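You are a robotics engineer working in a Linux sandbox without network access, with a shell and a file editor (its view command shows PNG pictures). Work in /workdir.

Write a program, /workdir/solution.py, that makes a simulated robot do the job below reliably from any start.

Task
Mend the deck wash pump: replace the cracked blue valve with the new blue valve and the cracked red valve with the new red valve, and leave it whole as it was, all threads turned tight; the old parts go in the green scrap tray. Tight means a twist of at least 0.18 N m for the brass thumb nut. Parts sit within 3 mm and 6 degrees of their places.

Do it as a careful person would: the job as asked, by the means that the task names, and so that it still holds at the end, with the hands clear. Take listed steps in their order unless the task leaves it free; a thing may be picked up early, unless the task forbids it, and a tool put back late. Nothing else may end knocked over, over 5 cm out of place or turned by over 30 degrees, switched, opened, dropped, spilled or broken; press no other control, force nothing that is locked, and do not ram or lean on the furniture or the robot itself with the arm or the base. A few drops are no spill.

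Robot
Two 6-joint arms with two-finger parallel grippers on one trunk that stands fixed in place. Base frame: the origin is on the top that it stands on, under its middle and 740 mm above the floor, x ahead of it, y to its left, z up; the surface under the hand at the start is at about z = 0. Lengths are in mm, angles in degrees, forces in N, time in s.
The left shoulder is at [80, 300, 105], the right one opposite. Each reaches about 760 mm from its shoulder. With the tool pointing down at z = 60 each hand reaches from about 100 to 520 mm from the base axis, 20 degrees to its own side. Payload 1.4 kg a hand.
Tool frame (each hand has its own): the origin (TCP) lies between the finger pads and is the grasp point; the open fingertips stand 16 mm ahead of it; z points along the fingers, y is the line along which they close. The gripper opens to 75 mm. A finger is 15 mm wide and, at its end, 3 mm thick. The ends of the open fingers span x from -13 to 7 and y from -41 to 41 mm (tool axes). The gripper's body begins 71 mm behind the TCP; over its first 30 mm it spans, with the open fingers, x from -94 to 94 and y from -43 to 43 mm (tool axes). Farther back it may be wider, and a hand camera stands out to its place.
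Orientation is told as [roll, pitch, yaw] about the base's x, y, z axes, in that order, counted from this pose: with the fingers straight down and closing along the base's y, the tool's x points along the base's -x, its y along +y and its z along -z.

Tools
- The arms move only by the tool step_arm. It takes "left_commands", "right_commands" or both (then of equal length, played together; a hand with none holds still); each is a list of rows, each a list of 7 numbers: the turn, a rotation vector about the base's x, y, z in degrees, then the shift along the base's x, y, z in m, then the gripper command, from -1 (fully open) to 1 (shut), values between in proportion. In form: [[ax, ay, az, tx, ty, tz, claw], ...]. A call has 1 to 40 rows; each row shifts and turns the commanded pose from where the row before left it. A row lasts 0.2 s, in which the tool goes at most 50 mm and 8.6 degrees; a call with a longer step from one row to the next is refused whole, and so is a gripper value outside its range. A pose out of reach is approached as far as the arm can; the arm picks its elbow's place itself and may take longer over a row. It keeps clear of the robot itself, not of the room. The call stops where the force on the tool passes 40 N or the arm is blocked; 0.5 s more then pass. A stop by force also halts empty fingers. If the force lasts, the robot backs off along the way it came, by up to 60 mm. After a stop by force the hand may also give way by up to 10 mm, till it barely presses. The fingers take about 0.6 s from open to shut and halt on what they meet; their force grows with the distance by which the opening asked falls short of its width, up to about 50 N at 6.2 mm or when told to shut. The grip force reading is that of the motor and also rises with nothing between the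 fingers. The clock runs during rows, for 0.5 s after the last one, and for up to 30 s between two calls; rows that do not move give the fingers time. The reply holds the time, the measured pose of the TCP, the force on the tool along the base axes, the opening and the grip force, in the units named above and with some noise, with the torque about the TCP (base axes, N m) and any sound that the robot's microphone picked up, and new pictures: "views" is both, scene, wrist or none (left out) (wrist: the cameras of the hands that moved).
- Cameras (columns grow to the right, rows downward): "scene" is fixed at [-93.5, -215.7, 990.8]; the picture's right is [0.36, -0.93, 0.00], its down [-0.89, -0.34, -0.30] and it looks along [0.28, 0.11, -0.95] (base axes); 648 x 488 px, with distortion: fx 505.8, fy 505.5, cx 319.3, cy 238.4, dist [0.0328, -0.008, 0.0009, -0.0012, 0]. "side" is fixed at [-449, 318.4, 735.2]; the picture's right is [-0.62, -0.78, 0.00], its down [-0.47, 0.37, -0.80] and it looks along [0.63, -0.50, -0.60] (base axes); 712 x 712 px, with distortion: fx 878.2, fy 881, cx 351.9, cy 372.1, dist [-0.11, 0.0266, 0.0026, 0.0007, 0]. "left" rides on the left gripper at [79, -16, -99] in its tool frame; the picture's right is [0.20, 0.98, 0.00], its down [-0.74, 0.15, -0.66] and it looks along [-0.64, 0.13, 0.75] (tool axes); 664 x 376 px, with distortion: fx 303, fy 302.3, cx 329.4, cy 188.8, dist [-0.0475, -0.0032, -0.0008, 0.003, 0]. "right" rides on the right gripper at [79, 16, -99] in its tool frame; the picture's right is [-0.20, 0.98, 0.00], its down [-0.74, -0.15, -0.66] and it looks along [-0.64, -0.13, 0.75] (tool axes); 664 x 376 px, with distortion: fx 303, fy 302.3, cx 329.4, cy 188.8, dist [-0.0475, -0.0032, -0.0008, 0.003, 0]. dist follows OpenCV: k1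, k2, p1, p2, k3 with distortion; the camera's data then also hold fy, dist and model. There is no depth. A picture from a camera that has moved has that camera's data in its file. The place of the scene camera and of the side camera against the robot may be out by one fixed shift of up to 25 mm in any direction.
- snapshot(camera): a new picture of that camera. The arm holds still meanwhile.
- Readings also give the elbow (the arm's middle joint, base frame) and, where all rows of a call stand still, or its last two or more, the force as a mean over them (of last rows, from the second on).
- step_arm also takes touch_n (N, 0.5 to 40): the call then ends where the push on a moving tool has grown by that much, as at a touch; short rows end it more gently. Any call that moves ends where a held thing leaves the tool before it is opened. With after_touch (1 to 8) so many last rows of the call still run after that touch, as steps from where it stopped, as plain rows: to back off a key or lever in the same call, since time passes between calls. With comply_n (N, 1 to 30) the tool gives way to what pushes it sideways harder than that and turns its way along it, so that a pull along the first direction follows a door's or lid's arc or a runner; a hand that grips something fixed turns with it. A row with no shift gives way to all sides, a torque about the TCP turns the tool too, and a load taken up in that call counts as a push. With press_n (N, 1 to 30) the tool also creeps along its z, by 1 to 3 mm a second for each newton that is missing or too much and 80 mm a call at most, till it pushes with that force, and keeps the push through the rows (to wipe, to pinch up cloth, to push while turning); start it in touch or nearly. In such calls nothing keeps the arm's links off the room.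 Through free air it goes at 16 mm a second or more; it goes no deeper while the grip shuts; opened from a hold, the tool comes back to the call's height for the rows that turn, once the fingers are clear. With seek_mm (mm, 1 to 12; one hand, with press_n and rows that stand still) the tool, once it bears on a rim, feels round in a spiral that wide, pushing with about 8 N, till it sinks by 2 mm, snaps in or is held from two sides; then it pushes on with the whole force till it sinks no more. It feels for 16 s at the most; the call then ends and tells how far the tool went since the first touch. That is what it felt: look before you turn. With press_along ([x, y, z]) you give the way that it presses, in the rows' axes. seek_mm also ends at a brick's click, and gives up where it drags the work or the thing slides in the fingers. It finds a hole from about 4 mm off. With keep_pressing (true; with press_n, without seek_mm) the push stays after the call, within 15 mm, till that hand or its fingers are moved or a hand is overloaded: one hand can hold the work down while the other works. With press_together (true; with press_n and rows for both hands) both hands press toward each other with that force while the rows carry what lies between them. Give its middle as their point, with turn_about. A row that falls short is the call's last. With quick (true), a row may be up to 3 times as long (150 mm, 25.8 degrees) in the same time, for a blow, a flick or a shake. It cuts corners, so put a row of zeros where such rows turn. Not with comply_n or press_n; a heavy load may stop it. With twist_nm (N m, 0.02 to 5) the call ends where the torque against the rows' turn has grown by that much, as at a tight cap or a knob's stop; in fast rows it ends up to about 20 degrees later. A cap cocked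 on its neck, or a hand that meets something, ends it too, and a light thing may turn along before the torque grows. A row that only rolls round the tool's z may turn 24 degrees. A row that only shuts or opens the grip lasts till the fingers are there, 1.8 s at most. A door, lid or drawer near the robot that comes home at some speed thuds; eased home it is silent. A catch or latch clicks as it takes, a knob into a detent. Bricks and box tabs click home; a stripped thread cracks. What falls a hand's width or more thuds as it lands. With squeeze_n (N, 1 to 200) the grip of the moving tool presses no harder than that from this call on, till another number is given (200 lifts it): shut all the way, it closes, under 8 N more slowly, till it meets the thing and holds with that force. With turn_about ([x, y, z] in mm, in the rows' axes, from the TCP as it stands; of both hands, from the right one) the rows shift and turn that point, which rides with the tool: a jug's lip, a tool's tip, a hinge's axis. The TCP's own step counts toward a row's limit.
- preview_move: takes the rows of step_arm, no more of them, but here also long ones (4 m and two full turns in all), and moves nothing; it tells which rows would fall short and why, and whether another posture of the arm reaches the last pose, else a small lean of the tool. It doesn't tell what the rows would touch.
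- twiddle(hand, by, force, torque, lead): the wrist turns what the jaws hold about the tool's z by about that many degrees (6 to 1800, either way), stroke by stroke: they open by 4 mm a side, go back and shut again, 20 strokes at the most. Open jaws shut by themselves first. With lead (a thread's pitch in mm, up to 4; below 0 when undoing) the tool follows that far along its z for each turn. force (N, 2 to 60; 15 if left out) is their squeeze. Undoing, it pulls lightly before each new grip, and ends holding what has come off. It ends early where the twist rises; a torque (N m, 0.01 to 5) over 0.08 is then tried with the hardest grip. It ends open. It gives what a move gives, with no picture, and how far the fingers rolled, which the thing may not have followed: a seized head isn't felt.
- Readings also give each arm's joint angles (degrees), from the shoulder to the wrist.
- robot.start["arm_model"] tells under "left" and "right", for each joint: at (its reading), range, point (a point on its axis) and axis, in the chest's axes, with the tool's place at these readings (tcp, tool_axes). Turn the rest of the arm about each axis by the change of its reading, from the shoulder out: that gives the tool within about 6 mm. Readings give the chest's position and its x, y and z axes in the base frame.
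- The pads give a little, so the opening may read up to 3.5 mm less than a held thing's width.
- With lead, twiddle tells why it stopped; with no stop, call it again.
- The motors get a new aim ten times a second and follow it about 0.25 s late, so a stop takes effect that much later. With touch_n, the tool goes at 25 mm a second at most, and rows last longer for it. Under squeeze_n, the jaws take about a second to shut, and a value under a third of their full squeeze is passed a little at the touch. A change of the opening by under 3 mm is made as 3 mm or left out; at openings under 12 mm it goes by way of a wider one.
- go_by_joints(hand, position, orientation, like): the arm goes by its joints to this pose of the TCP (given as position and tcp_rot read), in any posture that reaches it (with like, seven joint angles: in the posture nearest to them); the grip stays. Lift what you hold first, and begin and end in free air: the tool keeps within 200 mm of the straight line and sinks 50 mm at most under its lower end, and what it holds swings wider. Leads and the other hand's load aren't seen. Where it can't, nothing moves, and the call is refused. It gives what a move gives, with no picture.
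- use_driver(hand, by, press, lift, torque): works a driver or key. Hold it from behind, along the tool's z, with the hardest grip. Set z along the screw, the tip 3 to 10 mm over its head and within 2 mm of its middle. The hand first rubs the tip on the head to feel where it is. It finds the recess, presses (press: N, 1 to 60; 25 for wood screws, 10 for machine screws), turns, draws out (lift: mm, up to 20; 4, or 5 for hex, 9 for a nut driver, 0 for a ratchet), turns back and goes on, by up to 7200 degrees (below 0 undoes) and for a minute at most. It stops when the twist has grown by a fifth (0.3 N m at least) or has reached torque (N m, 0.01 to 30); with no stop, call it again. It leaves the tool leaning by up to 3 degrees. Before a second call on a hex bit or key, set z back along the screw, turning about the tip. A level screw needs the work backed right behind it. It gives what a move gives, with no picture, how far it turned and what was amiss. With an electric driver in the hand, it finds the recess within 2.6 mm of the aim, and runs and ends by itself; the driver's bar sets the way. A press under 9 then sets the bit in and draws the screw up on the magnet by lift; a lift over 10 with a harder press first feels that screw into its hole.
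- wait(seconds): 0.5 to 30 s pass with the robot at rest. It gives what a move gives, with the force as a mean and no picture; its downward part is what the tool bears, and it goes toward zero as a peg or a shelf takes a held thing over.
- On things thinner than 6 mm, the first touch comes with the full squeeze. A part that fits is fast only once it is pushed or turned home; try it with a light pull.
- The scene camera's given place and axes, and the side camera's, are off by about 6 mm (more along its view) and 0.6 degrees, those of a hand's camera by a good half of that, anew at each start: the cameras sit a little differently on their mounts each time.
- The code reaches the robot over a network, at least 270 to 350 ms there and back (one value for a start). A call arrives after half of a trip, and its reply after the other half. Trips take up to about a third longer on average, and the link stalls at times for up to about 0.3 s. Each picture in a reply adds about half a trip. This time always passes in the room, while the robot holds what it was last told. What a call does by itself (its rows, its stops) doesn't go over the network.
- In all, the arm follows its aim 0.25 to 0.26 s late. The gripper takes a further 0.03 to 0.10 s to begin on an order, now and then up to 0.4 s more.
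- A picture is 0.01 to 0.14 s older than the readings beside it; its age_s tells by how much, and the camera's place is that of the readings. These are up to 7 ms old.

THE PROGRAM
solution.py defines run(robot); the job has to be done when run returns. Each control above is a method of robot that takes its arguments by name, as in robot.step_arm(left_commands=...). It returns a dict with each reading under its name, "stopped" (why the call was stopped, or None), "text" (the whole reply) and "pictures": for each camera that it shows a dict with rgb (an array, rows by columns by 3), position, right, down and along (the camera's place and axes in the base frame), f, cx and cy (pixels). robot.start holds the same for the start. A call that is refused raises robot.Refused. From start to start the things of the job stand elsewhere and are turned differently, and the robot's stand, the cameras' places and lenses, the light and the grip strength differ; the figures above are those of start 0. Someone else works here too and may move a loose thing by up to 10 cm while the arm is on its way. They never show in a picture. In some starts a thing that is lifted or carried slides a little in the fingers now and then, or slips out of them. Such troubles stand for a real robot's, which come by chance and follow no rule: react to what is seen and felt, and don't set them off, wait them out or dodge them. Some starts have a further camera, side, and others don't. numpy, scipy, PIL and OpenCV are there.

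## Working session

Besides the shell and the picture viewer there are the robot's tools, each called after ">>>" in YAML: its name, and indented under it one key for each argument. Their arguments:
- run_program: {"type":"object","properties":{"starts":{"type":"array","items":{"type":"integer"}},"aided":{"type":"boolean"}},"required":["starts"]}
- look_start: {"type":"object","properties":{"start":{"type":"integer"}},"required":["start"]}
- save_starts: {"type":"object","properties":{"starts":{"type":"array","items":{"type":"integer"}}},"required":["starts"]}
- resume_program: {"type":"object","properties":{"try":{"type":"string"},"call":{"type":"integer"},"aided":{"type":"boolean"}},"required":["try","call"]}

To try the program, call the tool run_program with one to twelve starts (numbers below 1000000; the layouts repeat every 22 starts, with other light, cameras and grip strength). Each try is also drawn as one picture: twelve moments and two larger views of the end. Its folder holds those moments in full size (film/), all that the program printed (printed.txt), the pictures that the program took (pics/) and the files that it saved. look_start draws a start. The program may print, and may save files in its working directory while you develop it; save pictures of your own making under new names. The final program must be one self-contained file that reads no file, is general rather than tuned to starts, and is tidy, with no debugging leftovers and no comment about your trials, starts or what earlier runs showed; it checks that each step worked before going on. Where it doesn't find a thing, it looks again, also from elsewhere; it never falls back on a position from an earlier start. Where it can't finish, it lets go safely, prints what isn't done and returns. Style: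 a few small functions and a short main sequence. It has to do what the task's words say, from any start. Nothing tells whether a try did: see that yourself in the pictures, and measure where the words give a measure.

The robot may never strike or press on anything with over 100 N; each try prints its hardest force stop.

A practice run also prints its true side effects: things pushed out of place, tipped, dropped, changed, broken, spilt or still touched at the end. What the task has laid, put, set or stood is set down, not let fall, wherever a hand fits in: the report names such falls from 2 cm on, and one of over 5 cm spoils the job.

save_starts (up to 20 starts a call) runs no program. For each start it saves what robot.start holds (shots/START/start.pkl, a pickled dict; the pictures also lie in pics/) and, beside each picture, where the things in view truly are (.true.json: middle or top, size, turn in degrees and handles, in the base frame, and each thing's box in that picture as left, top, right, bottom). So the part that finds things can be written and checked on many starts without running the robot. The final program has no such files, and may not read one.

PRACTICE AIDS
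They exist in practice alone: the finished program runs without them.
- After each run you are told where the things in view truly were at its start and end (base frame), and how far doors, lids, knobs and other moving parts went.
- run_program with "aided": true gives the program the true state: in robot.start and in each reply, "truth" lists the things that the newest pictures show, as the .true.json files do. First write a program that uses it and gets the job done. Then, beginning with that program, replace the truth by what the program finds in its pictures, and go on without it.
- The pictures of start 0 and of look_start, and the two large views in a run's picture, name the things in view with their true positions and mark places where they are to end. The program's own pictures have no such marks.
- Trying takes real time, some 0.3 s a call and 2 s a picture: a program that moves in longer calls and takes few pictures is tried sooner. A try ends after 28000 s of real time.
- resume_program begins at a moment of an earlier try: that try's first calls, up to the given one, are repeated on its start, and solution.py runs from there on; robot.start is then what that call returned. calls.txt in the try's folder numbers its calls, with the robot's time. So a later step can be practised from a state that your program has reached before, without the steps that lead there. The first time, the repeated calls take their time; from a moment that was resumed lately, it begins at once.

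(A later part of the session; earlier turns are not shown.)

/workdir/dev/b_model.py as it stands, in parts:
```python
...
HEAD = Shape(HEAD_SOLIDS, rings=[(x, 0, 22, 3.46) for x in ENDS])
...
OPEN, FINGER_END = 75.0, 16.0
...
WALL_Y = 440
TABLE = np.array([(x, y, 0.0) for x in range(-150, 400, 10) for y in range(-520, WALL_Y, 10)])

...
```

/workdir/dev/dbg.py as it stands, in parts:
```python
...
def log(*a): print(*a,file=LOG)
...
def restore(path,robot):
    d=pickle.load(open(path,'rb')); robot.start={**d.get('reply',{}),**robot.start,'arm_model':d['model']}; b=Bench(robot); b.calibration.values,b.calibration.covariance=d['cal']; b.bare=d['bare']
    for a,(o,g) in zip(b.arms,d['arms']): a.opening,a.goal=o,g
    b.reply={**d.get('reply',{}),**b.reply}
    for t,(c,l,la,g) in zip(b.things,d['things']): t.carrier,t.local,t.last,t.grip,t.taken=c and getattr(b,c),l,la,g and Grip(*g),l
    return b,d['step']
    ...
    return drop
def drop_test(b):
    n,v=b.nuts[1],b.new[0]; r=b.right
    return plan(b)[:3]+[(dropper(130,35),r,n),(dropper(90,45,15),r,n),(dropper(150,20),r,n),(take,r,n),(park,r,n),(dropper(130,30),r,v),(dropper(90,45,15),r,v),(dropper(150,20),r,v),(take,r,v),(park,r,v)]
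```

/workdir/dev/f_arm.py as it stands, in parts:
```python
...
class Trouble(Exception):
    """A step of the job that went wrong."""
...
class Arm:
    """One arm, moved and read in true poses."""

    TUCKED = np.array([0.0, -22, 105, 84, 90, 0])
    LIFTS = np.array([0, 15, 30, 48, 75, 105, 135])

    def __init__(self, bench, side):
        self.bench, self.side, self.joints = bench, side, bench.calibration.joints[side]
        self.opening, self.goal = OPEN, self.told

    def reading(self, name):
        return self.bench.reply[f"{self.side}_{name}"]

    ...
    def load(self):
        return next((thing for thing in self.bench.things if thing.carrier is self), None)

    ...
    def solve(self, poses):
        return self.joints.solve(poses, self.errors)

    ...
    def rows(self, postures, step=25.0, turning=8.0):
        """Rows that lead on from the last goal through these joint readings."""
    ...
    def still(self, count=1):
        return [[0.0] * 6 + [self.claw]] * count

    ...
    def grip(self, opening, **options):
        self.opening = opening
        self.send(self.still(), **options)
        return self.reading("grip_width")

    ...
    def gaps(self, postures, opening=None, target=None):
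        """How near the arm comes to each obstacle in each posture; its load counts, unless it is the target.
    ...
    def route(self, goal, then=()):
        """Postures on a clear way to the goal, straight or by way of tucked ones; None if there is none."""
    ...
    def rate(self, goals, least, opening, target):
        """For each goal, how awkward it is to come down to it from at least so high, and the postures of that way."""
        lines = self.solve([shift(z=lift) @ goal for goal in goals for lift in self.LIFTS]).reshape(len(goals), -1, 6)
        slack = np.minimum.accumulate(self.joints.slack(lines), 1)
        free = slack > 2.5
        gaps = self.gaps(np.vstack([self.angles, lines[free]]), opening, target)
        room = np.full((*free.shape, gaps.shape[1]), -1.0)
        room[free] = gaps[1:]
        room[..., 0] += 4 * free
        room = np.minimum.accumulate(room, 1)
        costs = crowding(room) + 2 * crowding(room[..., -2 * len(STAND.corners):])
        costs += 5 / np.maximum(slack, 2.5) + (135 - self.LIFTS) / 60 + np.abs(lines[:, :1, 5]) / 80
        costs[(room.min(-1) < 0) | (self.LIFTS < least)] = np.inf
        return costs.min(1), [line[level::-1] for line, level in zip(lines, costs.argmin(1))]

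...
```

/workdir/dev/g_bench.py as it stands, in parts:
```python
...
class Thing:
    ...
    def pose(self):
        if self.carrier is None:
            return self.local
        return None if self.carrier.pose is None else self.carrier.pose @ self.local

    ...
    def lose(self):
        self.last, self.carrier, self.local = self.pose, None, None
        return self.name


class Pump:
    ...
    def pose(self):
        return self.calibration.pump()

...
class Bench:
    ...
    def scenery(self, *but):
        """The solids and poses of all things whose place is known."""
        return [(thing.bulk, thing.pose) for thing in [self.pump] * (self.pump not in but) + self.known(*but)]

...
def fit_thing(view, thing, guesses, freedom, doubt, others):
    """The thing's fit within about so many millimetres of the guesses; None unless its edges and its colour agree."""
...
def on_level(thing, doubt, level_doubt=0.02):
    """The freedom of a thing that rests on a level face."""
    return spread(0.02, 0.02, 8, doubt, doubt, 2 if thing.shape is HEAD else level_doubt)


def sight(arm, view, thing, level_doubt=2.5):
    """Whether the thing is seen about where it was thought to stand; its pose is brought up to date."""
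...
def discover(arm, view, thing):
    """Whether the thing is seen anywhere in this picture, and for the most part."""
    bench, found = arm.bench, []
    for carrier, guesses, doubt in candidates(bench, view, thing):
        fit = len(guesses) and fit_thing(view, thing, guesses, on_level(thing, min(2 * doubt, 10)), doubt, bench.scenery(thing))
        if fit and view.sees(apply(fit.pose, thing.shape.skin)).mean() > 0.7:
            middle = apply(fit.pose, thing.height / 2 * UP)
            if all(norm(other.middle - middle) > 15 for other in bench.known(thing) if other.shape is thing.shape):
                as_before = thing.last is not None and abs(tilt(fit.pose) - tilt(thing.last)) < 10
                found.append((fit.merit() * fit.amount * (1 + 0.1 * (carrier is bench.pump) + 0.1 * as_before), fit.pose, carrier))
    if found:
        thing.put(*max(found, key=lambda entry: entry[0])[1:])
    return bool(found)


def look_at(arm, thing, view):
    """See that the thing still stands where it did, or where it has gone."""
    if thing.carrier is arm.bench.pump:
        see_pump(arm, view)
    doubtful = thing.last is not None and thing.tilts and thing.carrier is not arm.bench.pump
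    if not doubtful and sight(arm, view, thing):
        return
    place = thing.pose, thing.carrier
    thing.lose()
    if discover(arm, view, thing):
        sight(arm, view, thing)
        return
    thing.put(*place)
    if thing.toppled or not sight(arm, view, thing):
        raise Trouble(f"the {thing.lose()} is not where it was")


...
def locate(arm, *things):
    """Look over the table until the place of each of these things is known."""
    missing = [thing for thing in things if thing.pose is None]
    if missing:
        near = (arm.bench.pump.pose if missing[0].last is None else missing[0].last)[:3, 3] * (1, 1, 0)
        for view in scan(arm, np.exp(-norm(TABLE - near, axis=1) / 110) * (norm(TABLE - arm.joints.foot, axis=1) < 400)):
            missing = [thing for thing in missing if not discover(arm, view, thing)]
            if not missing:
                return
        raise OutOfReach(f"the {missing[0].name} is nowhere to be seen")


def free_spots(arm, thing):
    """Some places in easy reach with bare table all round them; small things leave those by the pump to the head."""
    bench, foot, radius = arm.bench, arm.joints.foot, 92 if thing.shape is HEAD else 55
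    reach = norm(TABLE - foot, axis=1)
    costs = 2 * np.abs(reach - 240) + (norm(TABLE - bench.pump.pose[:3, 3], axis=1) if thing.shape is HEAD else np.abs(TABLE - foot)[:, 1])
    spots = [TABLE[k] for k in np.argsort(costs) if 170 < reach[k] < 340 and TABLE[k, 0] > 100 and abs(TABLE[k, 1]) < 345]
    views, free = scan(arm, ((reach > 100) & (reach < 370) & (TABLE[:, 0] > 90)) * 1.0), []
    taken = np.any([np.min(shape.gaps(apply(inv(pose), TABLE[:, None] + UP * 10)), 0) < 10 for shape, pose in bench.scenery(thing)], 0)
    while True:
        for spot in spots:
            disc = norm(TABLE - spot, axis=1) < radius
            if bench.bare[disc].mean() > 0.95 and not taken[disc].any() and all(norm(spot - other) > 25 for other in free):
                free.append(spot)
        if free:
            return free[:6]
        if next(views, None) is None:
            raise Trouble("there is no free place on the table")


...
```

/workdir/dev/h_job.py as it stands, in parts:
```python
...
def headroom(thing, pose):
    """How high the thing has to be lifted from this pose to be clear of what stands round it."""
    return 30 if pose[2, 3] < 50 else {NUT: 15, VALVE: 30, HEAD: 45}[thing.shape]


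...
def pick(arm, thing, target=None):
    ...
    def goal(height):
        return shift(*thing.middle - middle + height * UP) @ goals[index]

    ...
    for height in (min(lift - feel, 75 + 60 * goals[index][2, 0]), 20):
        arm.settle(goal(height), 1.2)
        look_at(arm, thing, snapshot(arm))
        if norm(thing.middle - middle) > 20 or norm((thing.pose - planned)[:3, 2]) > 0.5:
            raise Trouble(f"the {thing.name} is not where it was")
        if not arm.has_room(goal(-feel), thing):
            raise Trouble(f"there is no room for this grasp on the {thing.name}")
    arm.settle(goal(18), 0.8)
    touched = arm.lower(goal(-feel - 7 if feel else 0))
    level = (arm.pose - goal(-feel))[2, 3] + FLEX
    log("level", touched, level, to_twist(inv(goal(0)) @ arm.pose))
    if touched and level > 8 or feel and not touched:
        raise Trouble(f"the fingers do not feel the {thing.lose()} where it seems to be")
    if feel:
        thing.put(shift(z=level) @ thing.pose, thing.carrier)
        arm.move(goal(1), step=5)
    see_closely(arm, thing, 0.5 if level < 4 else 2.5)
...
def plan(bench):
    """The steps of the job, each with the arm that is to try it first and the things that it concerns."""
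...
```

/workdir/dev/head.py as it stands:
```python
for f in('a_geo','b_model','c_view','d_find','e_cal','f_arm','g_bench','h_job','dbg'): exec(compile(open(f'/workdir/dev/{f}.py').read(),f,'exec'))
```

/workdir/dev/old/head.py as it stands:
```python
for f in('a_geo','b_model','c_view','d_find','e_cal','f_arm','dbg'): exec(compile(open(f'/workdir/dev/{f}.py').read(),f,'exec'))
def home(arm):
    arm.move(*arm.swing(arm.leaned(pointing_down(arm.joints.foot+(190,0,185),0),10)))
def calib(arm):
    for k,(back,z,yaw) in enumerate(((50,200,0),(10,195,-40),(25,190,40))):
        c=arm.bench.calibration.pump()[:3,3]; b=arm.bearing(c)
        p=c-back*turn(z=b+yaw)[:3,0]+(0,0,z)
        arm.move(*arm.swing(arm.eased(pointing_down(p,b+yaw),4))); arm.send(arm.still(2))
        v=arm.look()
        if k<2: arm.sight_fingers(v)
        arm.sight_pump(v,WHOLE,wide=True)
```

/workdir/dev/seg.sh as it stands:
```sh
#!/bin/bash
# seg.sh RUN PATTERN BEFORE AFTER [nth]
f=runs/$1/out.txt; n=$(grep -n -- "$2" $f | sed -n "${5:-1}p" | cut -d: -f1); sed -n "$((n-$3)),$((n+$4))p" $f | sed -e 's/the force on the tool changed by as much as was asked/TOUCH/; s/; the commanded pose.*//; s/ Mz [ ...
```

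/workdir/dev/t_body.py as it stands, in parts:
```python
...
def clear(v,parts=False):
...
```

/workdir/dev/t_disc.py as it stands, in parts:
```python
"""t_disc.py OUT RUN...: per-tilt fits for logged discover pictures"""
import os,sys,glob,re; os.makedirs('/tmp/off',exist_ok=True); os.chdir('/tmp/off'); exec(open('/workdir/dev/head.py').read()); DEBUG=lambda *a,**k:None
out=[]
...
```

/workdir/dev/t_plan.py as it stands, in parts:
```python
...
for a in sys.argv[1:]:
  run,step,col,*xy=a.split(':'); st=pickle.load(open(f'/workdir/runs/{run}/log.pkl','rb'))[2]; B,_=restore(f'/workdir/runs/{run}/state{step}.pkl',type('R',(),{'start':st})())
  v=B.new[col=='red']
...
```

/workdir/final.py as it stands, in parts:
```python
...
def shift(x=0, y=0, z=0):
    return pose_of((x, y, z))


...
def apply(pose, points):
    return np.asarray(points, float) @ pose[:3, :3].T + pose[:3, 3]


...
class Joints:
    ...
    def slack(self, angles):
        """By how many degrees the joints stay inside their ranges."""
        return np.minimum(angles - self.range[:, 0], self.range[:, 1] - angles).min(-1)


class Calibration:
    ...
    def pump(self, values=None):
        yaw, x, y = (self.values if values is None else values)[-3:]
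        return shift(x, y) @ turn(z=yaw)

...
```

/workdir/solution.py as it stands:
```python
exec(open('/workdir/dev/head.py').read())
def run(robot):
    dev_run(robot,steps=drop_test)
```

```bash
cd /workdir; cat > /tmp/s.py <<'EOF'
import glob,re,numpy as np
for f in sorted(glob.glob('runs/0[123]*/out.txt')):
    if int(f[5:8])<17: continue
    g=None;L=open(f).read().split('\n')
    for i,l in enumerate(L):
        m=re.match(r'  #\d+ step . \d+ (\{.*\})? ?t([\d.]+) p\[(.*?)\].* w([\d.]+)',l)
        if not m: continue
        p=np.array(m[3].split(','),float)
        if 'squeeze' in l and float(m[4])>5: g=(float(m[2]),p)
        if 'left the tool' in l and g: print(f[5:-8],next((x[12:28] for x in L[i:i+4] if x.startswith('TROU')),''),'dt %.0f'%(float(m[2])-g[0]),'from',g[1].round(),'at',p.round())
EOF
python /tmp/s.py; grep -n "pump head" runs/017_start9/out.txt | tail -5 | cut -c1-200
```

```text
017_start1 new blue valve h dt 2 from [  64. -115.   26.] at [  64. -114.   28.]
017_start3 cracked blue val dt 23 from [140.   7. 126.] at [ 197. -253.  142.]
017_start9 pump head has le dt 2 from [153. -29. 151.] at [153. -28. 192.]
018_start3 cracked blue val dt 8 from [139.   7. 126.] at [ 247. -255.  156.]
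020_start13 new red valve ha dt 10 from [ 40. -70.  38.] at [ 206. -218.  196.]
023_start50 thumb nut has le dt 11 from [160. -70. 150.] at [ 276. -233.  163.]
029_start50 thumb nut has le dt 20 from [178.  39. 151.] at [302. 299.  39.]
029_start50 thumb nut has le dt 11 from [ 303. -319.   21.] at [ 237. -145.  164.]
029_start57 new blue valve h dt 2 from [  47. -162.   34.] at [  47. -161.   74.]
029_start57 new red valve ha dt 9 from [ 41. -67.  37.] at [103. -75. 189.]
029_start81 new blue valve h dt 4 from [ 118. -241.   31.] at [ 179. -231.   88.]
029_start87 thumb nut has le dt 4 from [ 248. -137.   21.] at [ 247. -138.  134.]
030_start0 thumb nut has le dt 3 from [ 379. -163.   20.] at [ 381. -163.   90.]
030_start1 thumb nut has le dt 9 from [ 361. -324.   19.] at [ 340. -314.  150.]
030_start1 thumb nut has le dt 2 from [ 326. -233.   24.] at [ 326. -233.   52.]
030_start5 ped in row 1 (ri dt 155 from [266. -79.  22.] at [344. -43.  28.]
030_start9 thumb nut has le dt 10 from [ 320. -359.   17.] at [ 291. -326.  132.]
030_start9 new blue valve h dt 10 from [ 340. -241.   30.] at [ 337. -242.   90.]
030_start9 new blue valve h dt 13 from [ 340. -242.   32.] at [ 337. -240.   61.]
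030_start9 new blue valve h dt 17 from [ 379. -302.   31.] at [ 377. -301.   54.]
030_start9 new blue valve h dt 4 from [ 337. -243.   30.] at [ 337. -242.  156.]
135:[d032 #131] pump head 0.66 95 col 1.00 d [ 0.09  0.25  0.15 -0.01  0.14  0.07] true [165.0, -13.0, 120.0] y-92 t0 err [-8.1  5.2  0.1]
139:[d034 #134] pump head 0.66 113 col 1.00 d [-0.08  0.2  -0.07 -0.19 -0.43  0.04] true [165.0, -13.0, 120.0] y-92 t0 err [-8.4  5.3  0. ]
143:[d035 #138] pump head 0.67 107 col 1.00 d [-0.9   0.42  0.06  0.4  -0.47 -0.51] true [165.0, -13.0, 121.0] y-92 t1 err [-8.2  4.8 -1.5]
146:TROUBLE the pump head has left the fingers
```

```bash
cd /workdir; sed -n 144,160p runs/017_start9/out.txt | cut -c1-180; ls runs/017_start9/film | head -20; python - <<'EOF'
from PIL import Image
im=Image.open('/workdir/runs/017_start9/film.png'); print(im.size)
EOF
```

```text
  #139 step l 9  t312.0 p[152.6, -27.9, 191.5] F[-0.8, 1.8, -0.7] Mz 0.03 w11.3 stopped in row 5 (left hand): the held thing left the tool; the commanded pose is now the measured o
  #140 wait r 0 {'seconds': 1} t313.8 p[229.5, -300.9, 196.8] F[-0.1, 0.7, -1.0] Mz -0.03 w42.1 
TROUBLE the pump head has left the fingers
KEEP 6 at call 140 t 313.8 real 468 cpu 24
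STEP 6 tuck
  #142 step l 15  t318.3 p[229.7, 298.6, 195.3] F[1.0, 0.8, 0.7] Mz 0.0 w0.0 
KEEP 7 at call 142 t 318.3 real 472 cpu 24
STEP 7 scrap
  #144 step r 15  t323.6 p[170.2, 6.8, 253.4] F[-1.0, -2.0, -1.4] Mz 0.01 w30.0 
  #145 step r 6  t325.6 p[169.3, 4.9, 195.1] F[-0.3, 1.0, 1.6] Mz 0.0 w30.0 
  #146 step r 2  t326.9 p[170.8, 5.2, 195.5] F[0.9, 1.1, 0.4] Mz 0.0 w30.0 
[d036 #147] pump right 0.37 50 [-0.1   0.11 -0.02  0.1   0.05  0.84]
[d037 #147] cracked blue valve 0.10 7 col 0.00 d [-0.03 -0.   27.91 -0.91  2.27 -0.  ]
TROUBLE the cracked blue valve is not where it was
  #148 step r 1  t329.7 p[170.5, 5.9, 196.4] F[-0.5, 0.0, -0.3] Mz -0.03 w74.9 
  #151 step r 21  t336.0 p[16.4, -85.4, 207.1] F[0.0, -0.4, 0.6] Mz 0.05 w74.9 
[d038 #152] bare [0.14 0.32]
00_0s.png
01_25s.png
02_60s.png
03_83s.png
04_115s.png
05_171s.png
06_214s.png
07_294s.png
08_363s.png
09_454s.png
10_631s.png
11_667s.png
(1280, 1000)
```

```bash
cd /workdir; cat > /tmp/e.py <<'EOF'
import sys; sys.path.insert(0,'dev'); from sub import sub
sub('dev/g_bench.py',
("""        fit = len(guesses) and fit_thing(view, thing, guesses, on_level(thing, min(2 * doubt, 10)), doubt, bench.scenery(thing))
""","""        freedom = on_level(thing, min(2 * doubt, 10), 0.02 if carrier is bench.pump else 2.5)
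        fit = len(guesses) and fit_thing(view, thing, guesses, freedom, doubt, bench.scenery(thing))
"""),
("""    if discover(arm, view, thing):
        sight(arm, view, thing)
        return
""","""    if discover(arm, view, thing):
        return
"""),
("(norm(TABLE - arm.joints.foot, axis=1) < 400)","(norm(TABLE - arm.joints.foot, axis=1) < 450)"),
('''    """Some places in easy reach with bare table all round them; small things leave those by the pump to the head."""
    bench, foot, radius = arm.bench, arm.joints.foot, 92 if thing.shape is HEAD else 55
''','''    """Some places in easy reach with bare table all round them; small things leave those by the pump to the head.

    The longer the search goes on, the less it asks for."""
    bench, foot = arm.bench, arm.joints.foot
'''),
('''    spots = [TABLE[k] for k in np.argsort(costs) if 170 < reach[k] < 340 and TABLE[k, 0] > 100 and abs(TABLE[k, 1]) < 345]
''',''),
('''    while True:
        for spot in spots:
''','''    for ease in (0, 0, 0, 0, 0, 4, 8, 12, 16, 20, 24):
        radius = 92 - ease / 2 if thing.shape is HEAD else 55 - ease
        usable = (reach > 170) & (reach < 340 + ease) & (TABLE[:, 0] > 100) & (np.abs(TABLE[:, 1]) < 345 + ease)
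        for spot in TABLE[usable][np.argsort(costs[usable])]:
'''),
('''        if next(views, None) is None:
            raise Trouble("there is no free place on the table")
''','''        next(views, None)
    raise Trouble("there is no free place on the table")
'''))
sub('dev/b_model.py',("range(-150, 400, 10)","range(-150, 480, 10)"))
sub('dev/h_job.py',("goal(-feel - 7 if feel else 0)","goal(-feel - 11 if feel else 0)"))
EOF
python /tmp/e.py; grep -n "TABLE" dev/[a-h]_*.py | grep -v g_bench | cut -c1-170; cat >> dev/dbg.py <<'EOF'
SLIP={}; _send=Arm.send
def send(arm,rows,**o):
    t=arm.load
    if t is not None and t.name in SLIP and not o:
        way=np.cumsum([norm(r[3:6])*1000 for r in rows]); k=np.searchsorted(way,SLIP[t.name])
        if k<len(rows):
            del SLIP[t.name]; t.lose(); c=1-2*(t.grip.width+5)/OPEN; log('DROPPED',t.name,arm.pose[:3,3])
            _send(arm,rows[:k]+[r[:6]+[c] for r in rows[k:k+3]]+[[0.]*6+[c]]*3); arm.goal=arm.told; _send(arm,arm.still(2)); t.last[:3,3]=apply(arm.pose,t.taken[:3,3]); log('DROP at',arm.pose[:3,3])
            raise Trouble(f'the {t.name} has left the fingers')
        SLIP[t.name]-=way[-1]
    return _send(arm,rows,**o)
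Arm.send=send
def slipping(step,d):
    armed=[d]
    def f(arm,thing):
        if armed: SLIP[thing.name]=armed.pop()
        step(arm,thing); SLIP.clear()
    f.__name__=f'{step.__name__} slip {d:.0f}'
    return f
def head_test(b):
    rng=np.random.default_rng(int(abs(b.robot.start['left_position'][0])*10)); l=b.left
    return plan(b)[:4]+[(slipping(s,rng.uniform(30,450)),l,b.head) for s in (park,mount)*3]
EOF
sed -i 's/drop_test/head_test/' solution.py; python dev/t_smoke.py 0 2>&1 | tail -3
```

```text
dev/b_model.py:33:TABLE = np.array([(x, y, 0.0) for x in range(-150, 480, 10) for y in range(-520, WALL_Y, 10)])
dev/d_find.py:40:    wood = cv2.blur(view.table_mask(TABLE[view.sees(TABLE) & (TABLE[:, 0] < 250)]) * 1.0, (3, 3))
dev/h_job.py:151:        arm.bench.bare[norm(TABLE - target[:3, 3], axis=1) < 30] = False
0 [ 320.04 -139.96] [300.01 299.98] [269.97 180.  ] 699.4 41s
```

>>> run_program:
  starts: [0,2,5,10,16,17,18,20]
  aided: true

```text
start 0: the program ran to its end; ended at 1284 s after 629 calls; force stops 0; side effects: none; picture: runs/031_start0/film.png
truly, at the start (base frame, mm): deck wash pump middle [199.0, -50.0, 65.0], turned -107.0 degrees; new blue valve middle [1.0, -126.0, 13.0], turned -89.0 degrees; new red valve middle [63.0, -74.0, 13.0], turned -58.0 degrees; black pump head middle [201.0, -50.0, 120.0], turned -107.0 degrees; brass thumb nut middle [218.0, 5.0, 130.0], turned -107.0 degrees; brass thumb nut middle [184.0, -106.0, 130.0], turned -107.0 degrees; green scrap tray top [241.0, -246.0, 4.0], turned 109.0 degrees; green scrap tray middle [241.0, -246.0, 13.0], turned -71.0 degrees; pump leaflet middle [467.0, -85.0, 133.0], turned -75.0 degrees; brown plug middle [342.0, -523.0, 7.0], turned 0.0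 degrees; purple plug middle [256.0, -523.0, 7.0], turned 0.0 degrees; orange plug middle [299.0, -547.0, 7.0], turned 0.0 degrees; grey plug middle [213.0, -547.0, 7.0], turned 0.0 degrees
truly, at the end (base frame, mm): deck wash pump middle [199.0, -50.0, 65.0], turned -107.0 degrees; new blue valve middle [1.0, -126.0, 13.0], turned -89.0 degrees; new red valve middle [63.0, -74.0, 13.0], turned -58.0 degrees; black pump head middle [305.0, -23.0, 28.0], turned -74.0 degrees; brass thumb nut middle [261.0, 141.0, 8.0], turned 165.0 degrees; brass thumb nut middle [353.0, -339.0, 8.0], turned 55.0 degrees; cracked blue valve middle [208.0, -29.0, 103.0], turned -107.0 degrees; cracked red valve middle [195.0, -73.0, 103.0], turned -106.0 degrees; green scrap tray top [241.0, -246.0, 4.0], turned 109.0 degrees; green scrap tray middle [241.0, -246.0, 13.0], turned -71.0 degrees; purple plug middle [256.0, -523.0, 7.0], turned 0.0 degrees; grey plug middle [213.0, -547.0, 7.0], turned 0.0 degrees; brown plug middle [342.0, -523.0, 7.0], turned 0.0 degrees; orange plug middle [299.0, -547.0, 7.0], turned 0.0 degrees; pump leaflet middle [468.0, -85.0, 133.0], turned -75.0 degrees
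FAILED step 6 g", line 80, in f
  File "h_job", line 341, in park
  File "g_bench", line 338, in free_spots
<run_path>.Trouble: there is no free place on the table

start 2: the program ran to its end; ended at 857 s after 379 calls; force stops 0; side effects: none; picture: runs/031_start2/film.png
truly, at the start (base frame, mm): deck wash pump middle [165.0, -8.0, 65.0], turned -108.0 degrees; new blue valve middle [6.0, -152.0, 13.0], turned -59.0 degrees; new red valve middle [94.0, -155.0, 13.0], turned -72.0 degrees; black pump head middle [168.0, -9.0, 120.0], turned -108.0 degrees; brass thumb nut middle [185.0, 46.0, 130.0], turned -108.0 degrees; brass thumb nut middle [150.0, -64.0, 130.0], turned -108.0 degrees; green scrap tray top [181.0, -183.0, 4.0], turned 90.0 degrees; green scrap tray middle [181.0, -183.0, 13.0], turned -90.0 degrees; pump leaflet middle [402.0, -96.0, 133.0], turned -78.0 degrees; brown plug middle [292.0, -523.0, 7.0], turned 0.0 degrees; purple plug middle [206.0, -523.0, 7.0], turned 0.0 degrees; orange plug middle [249.0, -547.0, 7.0], turned 0.0 degrees; grey plug middle [163.0, -547.0, 7.0], turned 0.0 degrees
truly, at the end (base frame, mm): deck wash pump middle [165.0, -8.0, 65.0], turned -108.0 degrees; new blue valve middle [6.0, -152.0, 13.0], turned -59.0 degrees; new red valve middle [94.0, -155.0, 13.0], turned -72.0 degrees; black pump head middle [263.0, 56.0, 24.0], turned -76.0 degrees; brass thumb nut middle [298.0, 289.0, 8.0], turned -177.0 degrees; brass thumb nut middle [250.0, -328.0, 8.0], turned 28.0 degrees; cracked blue valve middle [175.0, 13.0, 103.0], turned -108.0 degrees; cracked red valve middle [161.0, -31.0, 103.0], turned -107.0 degrees; green scrap tray top [181.0, -183.0, 4.0], turned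 90.0 degrees; green scrap tray middle [181.0, -183.0, 13.0], turned -90.0 degrees; pump leaflet middle [405.0, -96.0, 133.0], turned -79.0 degrees; purple plug middle [206.0, -523.0, 7.0], turned 0.0 degrees; brown plug middle [292.0, -523.0, 7.0], turned 0.0 degrees; orange plug middle [249.0, -547.0, 7.0], turned 0.0 degrees; grey plug middle [163.0, -547.0, 7.0], turned 0.0 degrees
FAILED step 5 ob", line 170, in fetch
  File "h_job", line 68, in pick
  File "g_bench", line 270, in look_at
<run_path>.Trouble: the pump head is not where it was

start 5: the program ran to its end; ended at 838 s after 430 calls; force stops 0; side effects: none; picture: runs/031_start5/film.png
truly, at the start (base frame, mm): deck wash pump middle [159.0, 18.0, 65.0], turned -108.0 degrees; new blue valve middle [51.0, -96.0, 13.0], turned -57.0 degrees; new red valve middle [100.0, -109.0, 13.0], turned -71.0 degrees; black pump head middle [161.0, 17.0, 120.0], turned -108.0 degrees; brass thumb nut middle [179.0, 72.0, 130.0], turned -108.0 degrees; brass thumb nut middle [143.0, -38.0, 130.0], turned -108.0 degrees; green scrap tray top [227.0, -192.0, 4.0], turned 86.0 degrees; green scrap tray middle [227.0, -192.0, 13.0], turned -94.0 degrees; brown plug middle [342.0, -523.0, 7.0], turned 0.0 degrees; pump leaflet middle [446.0, 58.0, 133.0], turned -87.0 degrees; purple plug middle [256.0, -523.0, 7.0], turned 0.0 degrees; orange plug middle [299.0, -547.0, 7.0], turned 0.0 degrees; grey plug middle [213.0, -547.0, 7.0], turned 0.0 degrees
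truly, at the end (base frame, mm): deck wash pump middle [159.0, 18.0, 65.0], turned -108.0 degrees; new blue valve middle [51.0, -96.0, 13.0], turned -57.0 degrees; new red valve middle [100.0, -109.0, 13.0], turned -71.0 degrees; black pump head middle [200.0, 52.0, 126.0], turned -55.0 degrees; brass thumb nut middle [301.0, 318.0, 8.0], turned -166.0 degrees; brass thumb nut middle [310.0, -309.0, 8.0], turned 20.0 degrees; cracked blue valve middle [168.0, 39.0, 102.0], turned -107.0 degrees; cracked red valve middle [154.0, -5.0, 103.0], turned -108.0 degrees; green scrap tray top [227.0, -192.0, 4.0], turned 86.0 degrees; green scrap tray middle [227.0, -192.0, 13.0], turned -94.0 degrees; purple plug middle [256.0, -523.0, 7.0], turned 0.0 degrees; grey plug middle [213.0, -547.0, 7.0], turned 0.0 degrees; brown plug middle [342.0, -523.0, 7.0], turned 0.0 degrees; orange plug middle [299.0, -547.0, 7.0], turned 0.0 degrees; pump leaflet middle [446.0, 58.0, 133.0], turned -87.0 degrees
FAILED step 7 n fetch
  File "h_job", line 64, in pick
  File "f_arm", line 277, in approach
<run_path>.OutOfReach: the left hand finds no way in for the pump head

start 10: the program ran to its end; ended at 581 s after 279 calls; force stops 0; side effects: none; picture: runs/031_start10/film.png
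truly, at the start (base frame, mm): deck wash pump middle [176.0, 17.0, 65.0], turned -123.0 degrees; new blue valve middle [-5.0, -163.0, 13.0], turned -90.0 degrees; new red valve middle [69.0, -124.0, 13.0], turned -57.0 degrees; black pump head middle [178.0, 15.0, 120.0], turned -123.0 degrees; brass thumb nut middle [210.0, 64.0, 130.0], turned -123.0 degrees; brass thumb nut middle [146.0, -33.0, 130.0], turned -123.0 degrees; green scrap tray top [254.0, -235.0, 4.0], turned 93.0 degrees; green scrap tray middle [254.0, -235.0, 13.0], turned -87.0 degrees; pump leaflet middle [454.0, -143.0, 133.0], turned -100.0 degrees; brown plug middle [342.0, -523.0, 7.0], turned 0.0 degrees; purple plug middle [256.0, -523.0, 7.0], turned 0.0 degrees; orange plug middle [299.0, -547.0, 7.0], turned 0.0 degrees; grey plug middle [213.0, -547.0, 7.0], turned 0.0 degrees
truly, at the end (base frame, mm): deck wash pump middle [176.0, 17.0, 65.0], turned -123.0 degrees; new blue valve middle [-5.0, -163.0, 13.0], turned -90.0 degrees; new red valve middle [69.0, -124.0, 13.0], turned -57.0 degrees; black pump head middle [114.0, 170.0, 28.0], turned -131.0 degrees; brass thumb nut middle [299.0, 260.0, 8.0], turned 145.0 degrees; brass thumb nut middle [240.0, -111.0, 8.0], turned 78.0 degrees; cracked blue valve middle [191.0, 34.0, 103.0], turned -123.0 degrees; cracked red valve middle [166.0, -4.0, 103.0], turned -123.0 degrees; green scrap tray top [254.0, -235.0, 4.0], turned 93.0 degrees; green scrap tray middle [254.0, -235.0, 13.0], turned -87.0 degrees; purple plug middle [256.0, -523.0, 7.0], turned 0.0 degrees; pump leaflet middle [454.0, -143.0, 133.0], turned -100.0 degrees; grey plug middle [213.0, -547.0, 7.0], turned 0.0 degrees; brown plug middle [342.0, -523.0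, 7.0], turned 0.0 degrees; orange plug middle [299.0, -547.0, 7.0], turned 0.0 degrees
FAILED step 5 n fetch
  File "h_job", line 64, in pick
  File "f_arm", line 277, in approach
<run_path>.OutOfReach: the left hand finds no way in for the pump head

start 16: the program ran to its end; ended at 808 s after 373 calls; force stops 0; side effects: none; picture: runs/031_start16/film.png
truly, at the start (base frame, mm): deck wash pump middle [173.0, -3.0, 65.0], turned -71.0 degrees; new blue valve middle [-22.0, -182.0, 13.0], turned -124.0 degrees; new red valve middle [68.0, -149.0, 13.0], turned -94.0 degrees; black pump head middle [175.0, -3.0, 120.0], turned -71.0 degrees; brass thumb nut middle [157.0, 52.0, 130.0], turned -71.0 degrees; brass thumb nut middle [194.0, -58.0, 130.0], turned -71.0 degrees; green scrap tray top [206.0, -212.0, 4.0], turned 96.0 degrees; pump leaflet middle [482.0, -110.0, 133.0], turned -87.0 degrees; green scrap tray middle [206.0, -212.0, 13.0], turned -84.0 degrees; brown plug middle [342.0, -523.0, 7.0], turned 0.0 degrees; purple plug middle [256.0, -523.0, 7.0], turned 0.0 degrees; orange plug middle [299.0, -547.0, 7.0], turned 0.0 degrees; grey plug middle [213.0, -547.0, 7.0], turned 0.0 degrees
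truly, at the end (base frame, mm): deck wash pump middle [174.0, -2.0, 65.0], turned -72.0 degrees; new blue valve middle [-22.0, -182.0, 13.0], turned -124.0 degrees; new red valve middle [68.0, -149.0, 13.0], turned -94.0 degrees; black pump head middle [274.0, 28.0, 24.0], turned -86.0 degrees; brass thumb nut middle [296.0, 64.0, 8.0], turned -166.0 degrees; brass thumb nut middle [307.0, -93.0, 8.0], turned 124.0 degrees; cracked blue valve middle [169.0, 20.0, 103.0], turned -72.0 degrees; cracked red valve middle [183.0, -23.0, 103.0], turned -72.0 degrees; green scrap tray top [206.0, -212.0, 4.0], turned 96.0 degrees; green scrap tray middle [206.0, -212.0, 13.0], turned -84.0 degrees; purple plug middle [256.0, -523.0, 7.0], turned 0.0 degrees; grey plug middle [213.0, -547.0, 7.0], turned 0.0 degrees; brown plug middle [342.0, -523.0, 7.0], turned 0.0 degrees; orange plug middle [299.0, -547.0, 7.0], turned 0.0 degrees; pump leaflet middle [482.0, -110.0, 133.0], turned -87.0 degrees
FAILED step 4 n park
  File "h_job", line 64, in pick
  File "f_arm", line 277, in approach
<run_path>.OutOfReach: the right hand finds no way in for the pump head

start 17: the program ran to its end; ended at 703 s after 319 calls; force stops 0; side effects: none; picture: runs/031_start17/film.png
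truly, at the start (base frame, mm): deck wash pump middle [140.0, -38.0, 65.0], turned -107.0 degrees; new blue valve middle [-70.0, -85.0, 13.0], turned -118.0 degrees; new red valve middle [30.0, -135.0, 13.0], turned -92.0 degrees; black pump head middle [142.0, -38.0, 120.0], turned -107.0 degrees; brass thumb nut middle [159.0, 17.0, 130.0], turned -107.0 degrees; brass thumb nut middle [126.0, -94.0, 130.0], turned -107.0 degrees; green scrap tray top [204.0, -217.0, 4.0], turned 84.0 degrees; green scrap tray middle [204.0, -217.0, 13.0], turned -96.0 degrees; pump leaflet middle [447.0, 47.0, 133.0], turned -111.0 degrees; brown plug middle [292.0, -523.0, 7.0], turned 0.0 degrees; orange plug middle [249.0, -547.0, 7.0], turned 0.0 degrees; purple plug middle [206.0, -523.0, 7.0], turned 0.0 degrees; grey plug middle [163.0, -547.0, 7.0], turned 0.0 degrees
truly, at the end (base frame, mm): deck wash pump middle [140.0, -38.0, 65.0], turned -107.0 degrees; new blue valve middle [-70.0, -85.0, 13.0], turned -118.0 degrees; new red valve middle [30.0, -135.0, 13.0], turned -92.0 degrees; black pump head middle [316.0, 19.0, 20.0], turned -111.0 degrees; brass thumb nut middle [301.0, 278.0, 8.0], turned -176.0 degrees; brass thumb nut middle [313.0, -299.0, 8.0], turned 41.0 degrees; cracked blue valve middle [149.0, -16.0, 103.0], turned -107.0 degrees; cracked red valve middle [136.0, -61.0, 103.0], turned -107.0 degrees; green scrap tray top [204.0, -217.0, 4.0], turned 84.0 degrees; green scrap tray middle [204.0, -217.0, 13.0], turned -96.0 degrees; purple plug middle [206.0, -523.0, 7.0], turned 0.0 degrees; brown plug middle [292.0, -523.0, 7.0], turned 0.0 degrees; orange plug middle [249.0, -547.0, 7.0], turned 0.0 degrees; grey plug middle [163.0, -547.0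, 7.0], turned 0.0 degrees; pump leaflet middle [452.0, 46.0, 133.0], turned -111.0 degrees
FAILED step 5 n fetch
  File "h_job", line 64, in pick
  File "f_arm", line 277, in approach
<run_path>.OutOfReach: the left hand finds no way in for the pump head

start 18: the program ran to its end; ended at 863 s after 431 calls; force stops 0; side effects: none; picture: runs/031_start18/film.png
truly, at the start (base frame, mm): deck wash pump middle [140.0, -11.0, 65.0], turned -70.0 degrees; new blue valve middle [-18.0, -84.0, 13.0], turned -119.0 degrees; new red valve middle [59.0, -154.0, 13.0], turned -59.0 degrees; black pump head middle [142.0, -10.0, 120.0], turned -70.0 degrees; brass thumb nut middle [123.0, 44.0, 130.0], turned -70.0 degrees; brass thumb nut middle [162.0, -65.0, 130.0], turned -70.0 degrees; green scrap tray top [215.0, -205.0, 4.0], turned 107.0 degrees; green scrap tray middle [215.0, -205.0, 13.0], turned -73.0 degrees; brown plug middle [342.0, -523.0, 7.0], turned 0.0 degrees; pump leaflet middle [442.0, -11.0, 133.0], turned -81.0 degrees; purple plug middle [256.0, -523.0, 7.0], turned 0.0 degrees; orange plug middle [299.0, -547.0, 7.0], turned 0.0 degrees; grey plug middle [213.0, -547.0, 7.0], turned 0.0 degrees
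truly, at the end (base frame, mm): deck wash pump middle [140.0, -11.0, 65.0], turned -71.0 degrees; new blue valve middle [-18.0, -84.0, 13.0], turned -119.0 degrees; new red valve middle [59.0, -154.0, 13.0], turned -59.0 degrees; black pump head middle [191.0, 54.0, 26.0], turned -68.0 degrees; brass thumb nut middle [241.0, 68.0, 8.0], turned 172.0 degrees; brass thumb nut middle [340.0, -279.0, 8.0], turned 66.0 degrees; cracked blue valve middle [135.0, 12.0, 103.0], turned -70.0 degrees; cracked red valve middle [150.0, -32.0, 103.0], turned -70.0 degrees; green scrap tray top [215.0, -205.0, 4.0], turned 107.0 degrees; green scrap tray middle [215.0, -205.0, 13.0], turned -73.0 degrees; purple plug middle [256.0, -523.0, 7.0], turned 0.0 degrees; grey plug middle [213.0, -547.0, 7.0], turned 0.0 degrees; brown plug middle [342.0, -523.0, 7.0], turned 0.0 degrees; orange plug middle [299.0, -547.0, 7.0], turned 0.0 degrees; pump leaflet middle [442.0, -11.0, 133.0], turned -81.0 degrees
FAILED step 6 in park
  File "h_job", line 64, in pick
  File "f_arm", line 277, in approach
<run_path>.OutOfReach: the left hand finds no way in for the pump head

start 20: the program ran to its end; ended at 785 s after 354 calls; force stops 0; side effects: none; picture: runs/031_start20/film.png
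truly, at the start (base frame, mm): deck wash pump middle [142.0, -27.0, 65.0], turned -106.0 degrees; new blue valve middle [-46.0, -161.0, 13.0], turned -120.0 degrees; new red valve middle [98.0, -152.0, 13.0], turned -95.0 degrees; black pump head middle [145.0, -28.0, 120.0], turned -106.0 degrees; brass thumb nut middle [161.0, 28.0, 130.0], turned -106.0 degrees; brass thumb nut middle [129.0, -84.0, 130.0], turned -106.0 degrees; green scrap tray top [195.0, -213.0, 4.0], turned 93.0 degrees; green scrap tray middle [195.0, -213.0, 13.0], turned -87.0 degrees; brown plug middle [292.0, -523.0, 7.0], turned 0.0 degrees; pump leaflet middle [422.0, 7.0, 133.0], turned -83.0 degrees; orange plug middle [249.0, -547.0, 7.0], turned 0.0 degrees; purple plug middle [206.0, -523.0, 7.0], turned 0.0 degrees; grey plug middle [163.0, -547.0, 7.0], turned 0.0 degrees
truly, at the end (base frame, mm): deck wash pump middle [142.0, -27.0, 65.0], turned -106.0 degrees; new blue valve middle [-46.0, -161.0, 13.0], turned -120.0 degrees; new red valve middle [98.0, -152.0, 13.0], turned -95.0 degrees; black pump head middle [303.0, 26.0, 20.0], turned -84.0 degrees; brass thumb nut middle [299.0, 288.0, 8.0], turned -172.0 degrees; brass thumb nut middle [311.0, -260.0, 8.0], turned 32.0 degrees; cracked blue valve middle [151.0, -6.0, 103.0], turned -106.0 degrees; cracked red valve middle [139.0, -50.0, 103.0], turned -106.0 degrees; green scrap tray top [195.0, -213.0, 4.0], turned 93.0 degrees; green scrap tray middle [195.0, -213.0, 13.0], turned -87.0 degrees; purple plug middle [206.0, -523.0, 7.0], turned 0.0 degrees; brown plug middle [292.0, -523.0, 7.0], turned 0.0 degrees; orange plug middle [249.0, -547.0, 7.0], turned 0.0 degrees; grey plug middle [163.0, -547.0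, 7.0], turned 0.0 degrees; pump leaflet middle [423.0, 7.0, 133.0], turned -84.0 degrees
FAILED step 7 n fetch
  File "h_job", line 64, in pick
  File "f_arm", line 277, in approach
<run_path>.OutOfReach: the left hand finds no way in for the pump head
```

```bash
cd /workdir; cat > /tmp/s.py <<'EOF'
import re,sys
for s in sys.argv[1:]:
    o=[];last=None;step=0
    for l in open(f'runs/{s}/out.txt'):
        n=[float(x) for x in re.findall(r'-?\d+\.?\d*(?:e-?\d+)?',l)]
        if l.startswith('STEP'):
            step=n[0]
            if step>3: o.append('|%d'%step)
        if step<4: continue
        m=re.match(r'\[d(\d+) #(\d+)\] (pump head) ([\d.]+) (\d+) col ([\d.]+) t(\d+) d .* true \[(.*?)\] y(\S+) t(\S+) err',l)
        if l.startswith('DROP at'): o.append('DROP@%d,%d,%d'%tuple(n)); drop=1; last=None
        elif m and o and any(x.startswith('DROP') for x in o) and last is None: last=1; o.append('[%s y%s t%s]'%(m[8].replace('.0','').replace(' ',''),m[9],m[10]))
        elif l.startswith('grasp'): o.append('G')
        elif l.startswith('set'): o.append('S')
        elif l.startswith('fitted'): o.append('F')
        elif l.startswith('TROUBLE') and 'left the' not in l:
            t='!'+re.sub(r'the |pump head|is |left |right |hand ','',l[8:].strip()).strip()[:14]+'!'
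            if o[-1].startswith(t): o[-1]+='+'
            else: o.append(t)
    print(s[9:],*o)
EOF
python /tmp/s.py 031_start{0,2,5,10,16,17,18,20}
```

```text
0 |4 G DROP@284,250,177 [293,197,20 y-34 t0] G S |5 G DROP@344,300,99 [347,296,20 y-11 t0] !not where it w! G F |6 G DROP@268,47,196 [305,-23,28 y-74 t90] !finds no way i! !there no free !+++++++++
2 |4 G S |5 !not where it w! G DROP@216,62,200 [263,56,24 y-76 t125] !nowhere to be ! !not where it w!++++++++
5 |4 G S |5 G !finds no way i! S !finds no way i! G !finds no way i! S !finds no way i! G DROP@228,228,61 [232,227,20 y0 t0] G !finds no way i! S G F |6 G S |7 G DROP@160,23,190 [200,52,126 y-55 t20] !finds no way i!++++++++++
10 |4 G DROP@306,139,178 [290,84,20 y-73 t0] G S |5 G !finds no way i! S !finds no way i! G DROP@195,79,200 [114,170,28 y-131 t90] !finds no way i!++++++++
16 |4 G DROP@207,35,189 [274,28,24 y-86 t125] !not where it w! !finds no way i! !not where it w!+ !finds no way i!++++++
17 |4 G DROP@189,21,193 [142,-38,120 y-107 t0] G S |5 G DROP@143,-33,186 [316,19,20 y-111 t180] !nowhere to be ! !finds no way i!+++++++++
18 |4 G DROP@143,-4,191 [142,-10,120 y-70 t0] G S |5 G DROP@202,109,189 [210,163,20 y-19 t0] G F |6 G DROP@239,105,192 [191,54,26 y-68 t14] !not where it w!+++ !finds no way i!++++++
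20 |4 G S |5 G F |6 G S |7 G DROP@149,-23,189 [303,26,20 y-84 t180] !nowhere to be ! !finds no way i!+++++++++
```

```bash
cd /workdir; W=200 bash dev/seg.sh 031_start5 "finds no way" 9 1 1 | cut -c1-190; echo; W=200 bash dev/seg.sh 031_start10 "finds no way" 6 1 1 | cut -c1-190; grep -E "^KEEP" runs/031_start5/out.txt runs/031_start10/out.txt | cut -c1-90
```

```text
  #178 step l 2 {'touch_n': 10} t386.7 p[227.7, 236.0, 58.1] F[1.1, 0.3, -0.3] w51.5 
  #179 step l 9 {'touch_n': 6} t389.3 p[227.8, 235.8, 41.1] F[0.1, -0.9, 0.4] w51.5 
level False 2.2613314606022143 [-0.08 -0.2  -0.02 -0.07 -0.03 -0.76]
[d045 #180] pump head 0.47 118 col 0.99 t0 d [-0.31 -0.43 -0.02] true [231.0, 229.0, 20.0] y0 t0 err [-1.2  1.6 -0.3]
  #181 step l 2 {'touch_n': 8} t391.3 p[228.3, 235.8, 40.0] F[-0.3, -1.0, 0.8] w51.5 
grasp miss [ 0.08  0.2  -0.2  -0.74  0.29  0.58] lean [12. -0.] lift 105
  #182 step l 1 {'squeeze_n': 45} t393.0 p[228.1, 235.4, 40.1] F[-0.2, 0.4, 0.3] w32.6 
  #183 step l 16  t397.0 p[227.9, 235.0, 144.0] F[-1.0, 0.8, -2.7] w32.6 
[d046 #184] pump head 0.66 167 col 0.99 t1 d [-0.07  0.45 -0.15] true [230.0, 228.0, 124.0] y0 t0 err [-0.3  2.2 -0.6]
TROUBLE the left hand finds no way in for the pump head
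  #185 step l 5  t399.5 p[228.1, 235.3, 178.8] F[-1.6, -1.2, -2.6] w32.6 

[d050 #202] pump head 0.50 176 col 0.98 t0 d [ 0.06  0.58 -0.2 ] true [200.0, 202.0, 20.0] y-165 t0 err [ 1.  -0.1 -0. ]
  #203 step l 2 {'touch_n': 8} t428.0 p[202.5, 211.5, 40.1] F[0.0, 0.5, -0.8] w51.5 
grasp miss [ 0.01 -0.04 -0.07 -1.08 -0.46  1.03] lean [12. -0.] lift 105
  #204 step l 1 {'squeeze_n': 45} t429.6 p[202.5, 211.0, 40.5] F[1.3, 1.6, 1.0] w32.8 
  #205 step l 16  t433.6 p[203.3, 211.7, 145.4] F[-1.0, 0.2, -3.8] w32.8 
[d051 #206] pump head 0.52 177 col 0.99 t3 d [ 1.41 -2.96 -0.15] true [201.0, 202.0, 125.0] y-165 t0 err [ 1.9 -1.5 -0.3]
TROUBLE the left hand finds no way in for the pump head
  #207 step l 5  t436.2 p[202.5, 211.5, 177.9] F[0.0, 0.4, -2.6] w32.8 
runs/031_start5/out.txt:KEEP 0 at call 10 t 14.3 real 22 cpu 1
runs/031_start5/out.txt:KEEP 1 at call 38 t 65.9 real 135 cpu 15
runs/031_start5/out.txt:KEEP 2 at call 53 t 92.8 real 201 cpu 19
runs/031_start5/out.txt:KEEP 3 at call 92 t 200.9 real 486 cpu 22
runs/031_start5/out.txt:KEEP 4 at call 139 t 324.5 real 770 cpu 26
runs/031_start5/out.txt:KEEP 5 at call 168 t 374.4 real 862 cpu 31
runs/031_start5/out.txt:KEEP 6 at call 339 t 664.2 real 1433 cpu 59
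runs/031_start5/out.txt:KEEP 7 at call 365 t 710.8 real 1523 cpu 63
runs/031_start10/out.txt:KEEP 0 at call 10 t 14.9 real 23 cpu 1
runs/031_start10/out.txt:KEEP 1 at call 38 t 65.7 real 141 cpu 15
runs/031_start10/out.txt:KEEP 2 at call 46 t 79.7 real 173 cpu 18
runs/031_start10/out.txt:KEEP 3 at call 85 t 192.4 real 460 cpu 22
runs/031_start10/out.txt:KEEP 4 at call 133 t 315.2 real 737 cpu 26
runs/031_start10/out.txt:KEEP 5 at call 186 t 404.6 real 893 cpu 39
```

```bash
cd /workdir; cat > dev/t_head2.py <<'EOF'
import os,sys,glob,re; os.makedirs('/tmp/off',exist_ok=True); os.chdir('/tmp/off'); exec(open('/workdir/dev/head.py').read())
for a in sys.argv[1:]:
  run,step,call=a.split(':'); L=lib.load(run); st=L[0][2]; B,_=restore(f'/workdir/runs/{run}/state{step}.pkl',type('R',(),{'start':st})()); arm=B.left; h=B.head; h.grip=h.grips[0]
  n=int(call); B.reply.update(L[n-2][2]); h.put(h.pose,arm); B.reply.update(L[n-1][2]); arm.goal=arm.told
  goal=B.pump.pose@h.home@inv(h.local); Q=arm.solve([shift(z=z)@goal for z in arm.LIFTS]); print(a,'now',arm.angles); print(Q[[0,3,6]]); print('slack',arm.joints.slack(Q)); G=arm.gaps(Q,52,h); print('gap',G.min(1),G.argmin(1))
  c,l=arm.rate(goal[None],45,52,h); print(c,len(l[0])); arm.previewed=lambda q:True
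  for q in Q[3:]:
    w=arm.route(q); g=arm.gaps(np.linspace(arm.angles,q,20)); print(w is not None, g.min(0).round()[g.min(0)<8],np.flatnonzero(g.min(0)<8), g[[0,-1]].min(0).round()[g.min(0)<8])
EOF
python dev/t_head2.py 031_start5:5:184 031_start10:5:206
```

```text
031_start5:5:184 now [ 20.  -16.7 113.5  78.   97.3  34.5]
[[ 67.01   5.79  93.79  74.2   85.3  -25.07]
 [ 67.01   7.58  80.69  85.5   85.3  -25.07]
 [ 67.01  19.58  42.67 111.53  85.3  -25.07]]
slack [ 13.8   10.34   6.82   2.5   -4.33 -12.8  -23.53]
gap [16.69 27.18 39.5  45.38 72.38 79.73 55.23] [19 19  7  7  7 28 28]
[inf] 1
True [] [] []
False [] [] []
False [] [] []
False [] [] []
031_start10:5:206 now [ 34.5 -20.4 115.5  81.1  80.7 -55. ]
[[ 65.1    7.5   91.76  72.12  94.    15.95]
 [ 65.1    9.35  78.53  83.5   94.    15.95]
 [ 65.1   22.35  38.35 110.68  94.    15.95]]
slack [ 15.88  12.4    8.86   4.5   -2.44 -11.15 -22.68]
gap [12.11 24.22 27.48 45.31 65.45 65.45 49.02] [21  8  7  8 37 37 28]
[7.15] 4
True [] [] []
False [] [] []
False [] [] []
False [] [] []
```

```bash
cd /workdir; cat > /tmp/e.py <<'EOF'
import sys; sys.path.insert(0,'dev'); from sub import sub
sub('dev/f_arm.py',
("LIFTS = np.array([0, 15, 30, 48, 75, 105, 135])","LIFTS = np.array([0, 15, 30, 40, 52, 75, 105, 135])"),
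("free = slack > 2.5","free = slack > (1 if self.load else 2.5)"),
("costs += 5 / np.maximum(slack, 2.5) +","costs += 16 / np.maximum(slack, 2.5) ** 1.5 +"))
sub('dev/h_job.py',("VALVE: 30, HEAD: 45}","VALVE: 30, HEAD: 40}"))
EOF
python /tmp/e.py; cp dev/stub.py solution.py; cat solution.py; python dev/t_smoke.py 0 2>&1 | tail -1
```

```text
exec(open('/workdir/dev/head.py').read())
def run(robot):
    dev_run(robot)
0 [ 320.04 -139.96] [300.01 299.98] [270.07 180.  ] 696.4 43s
```

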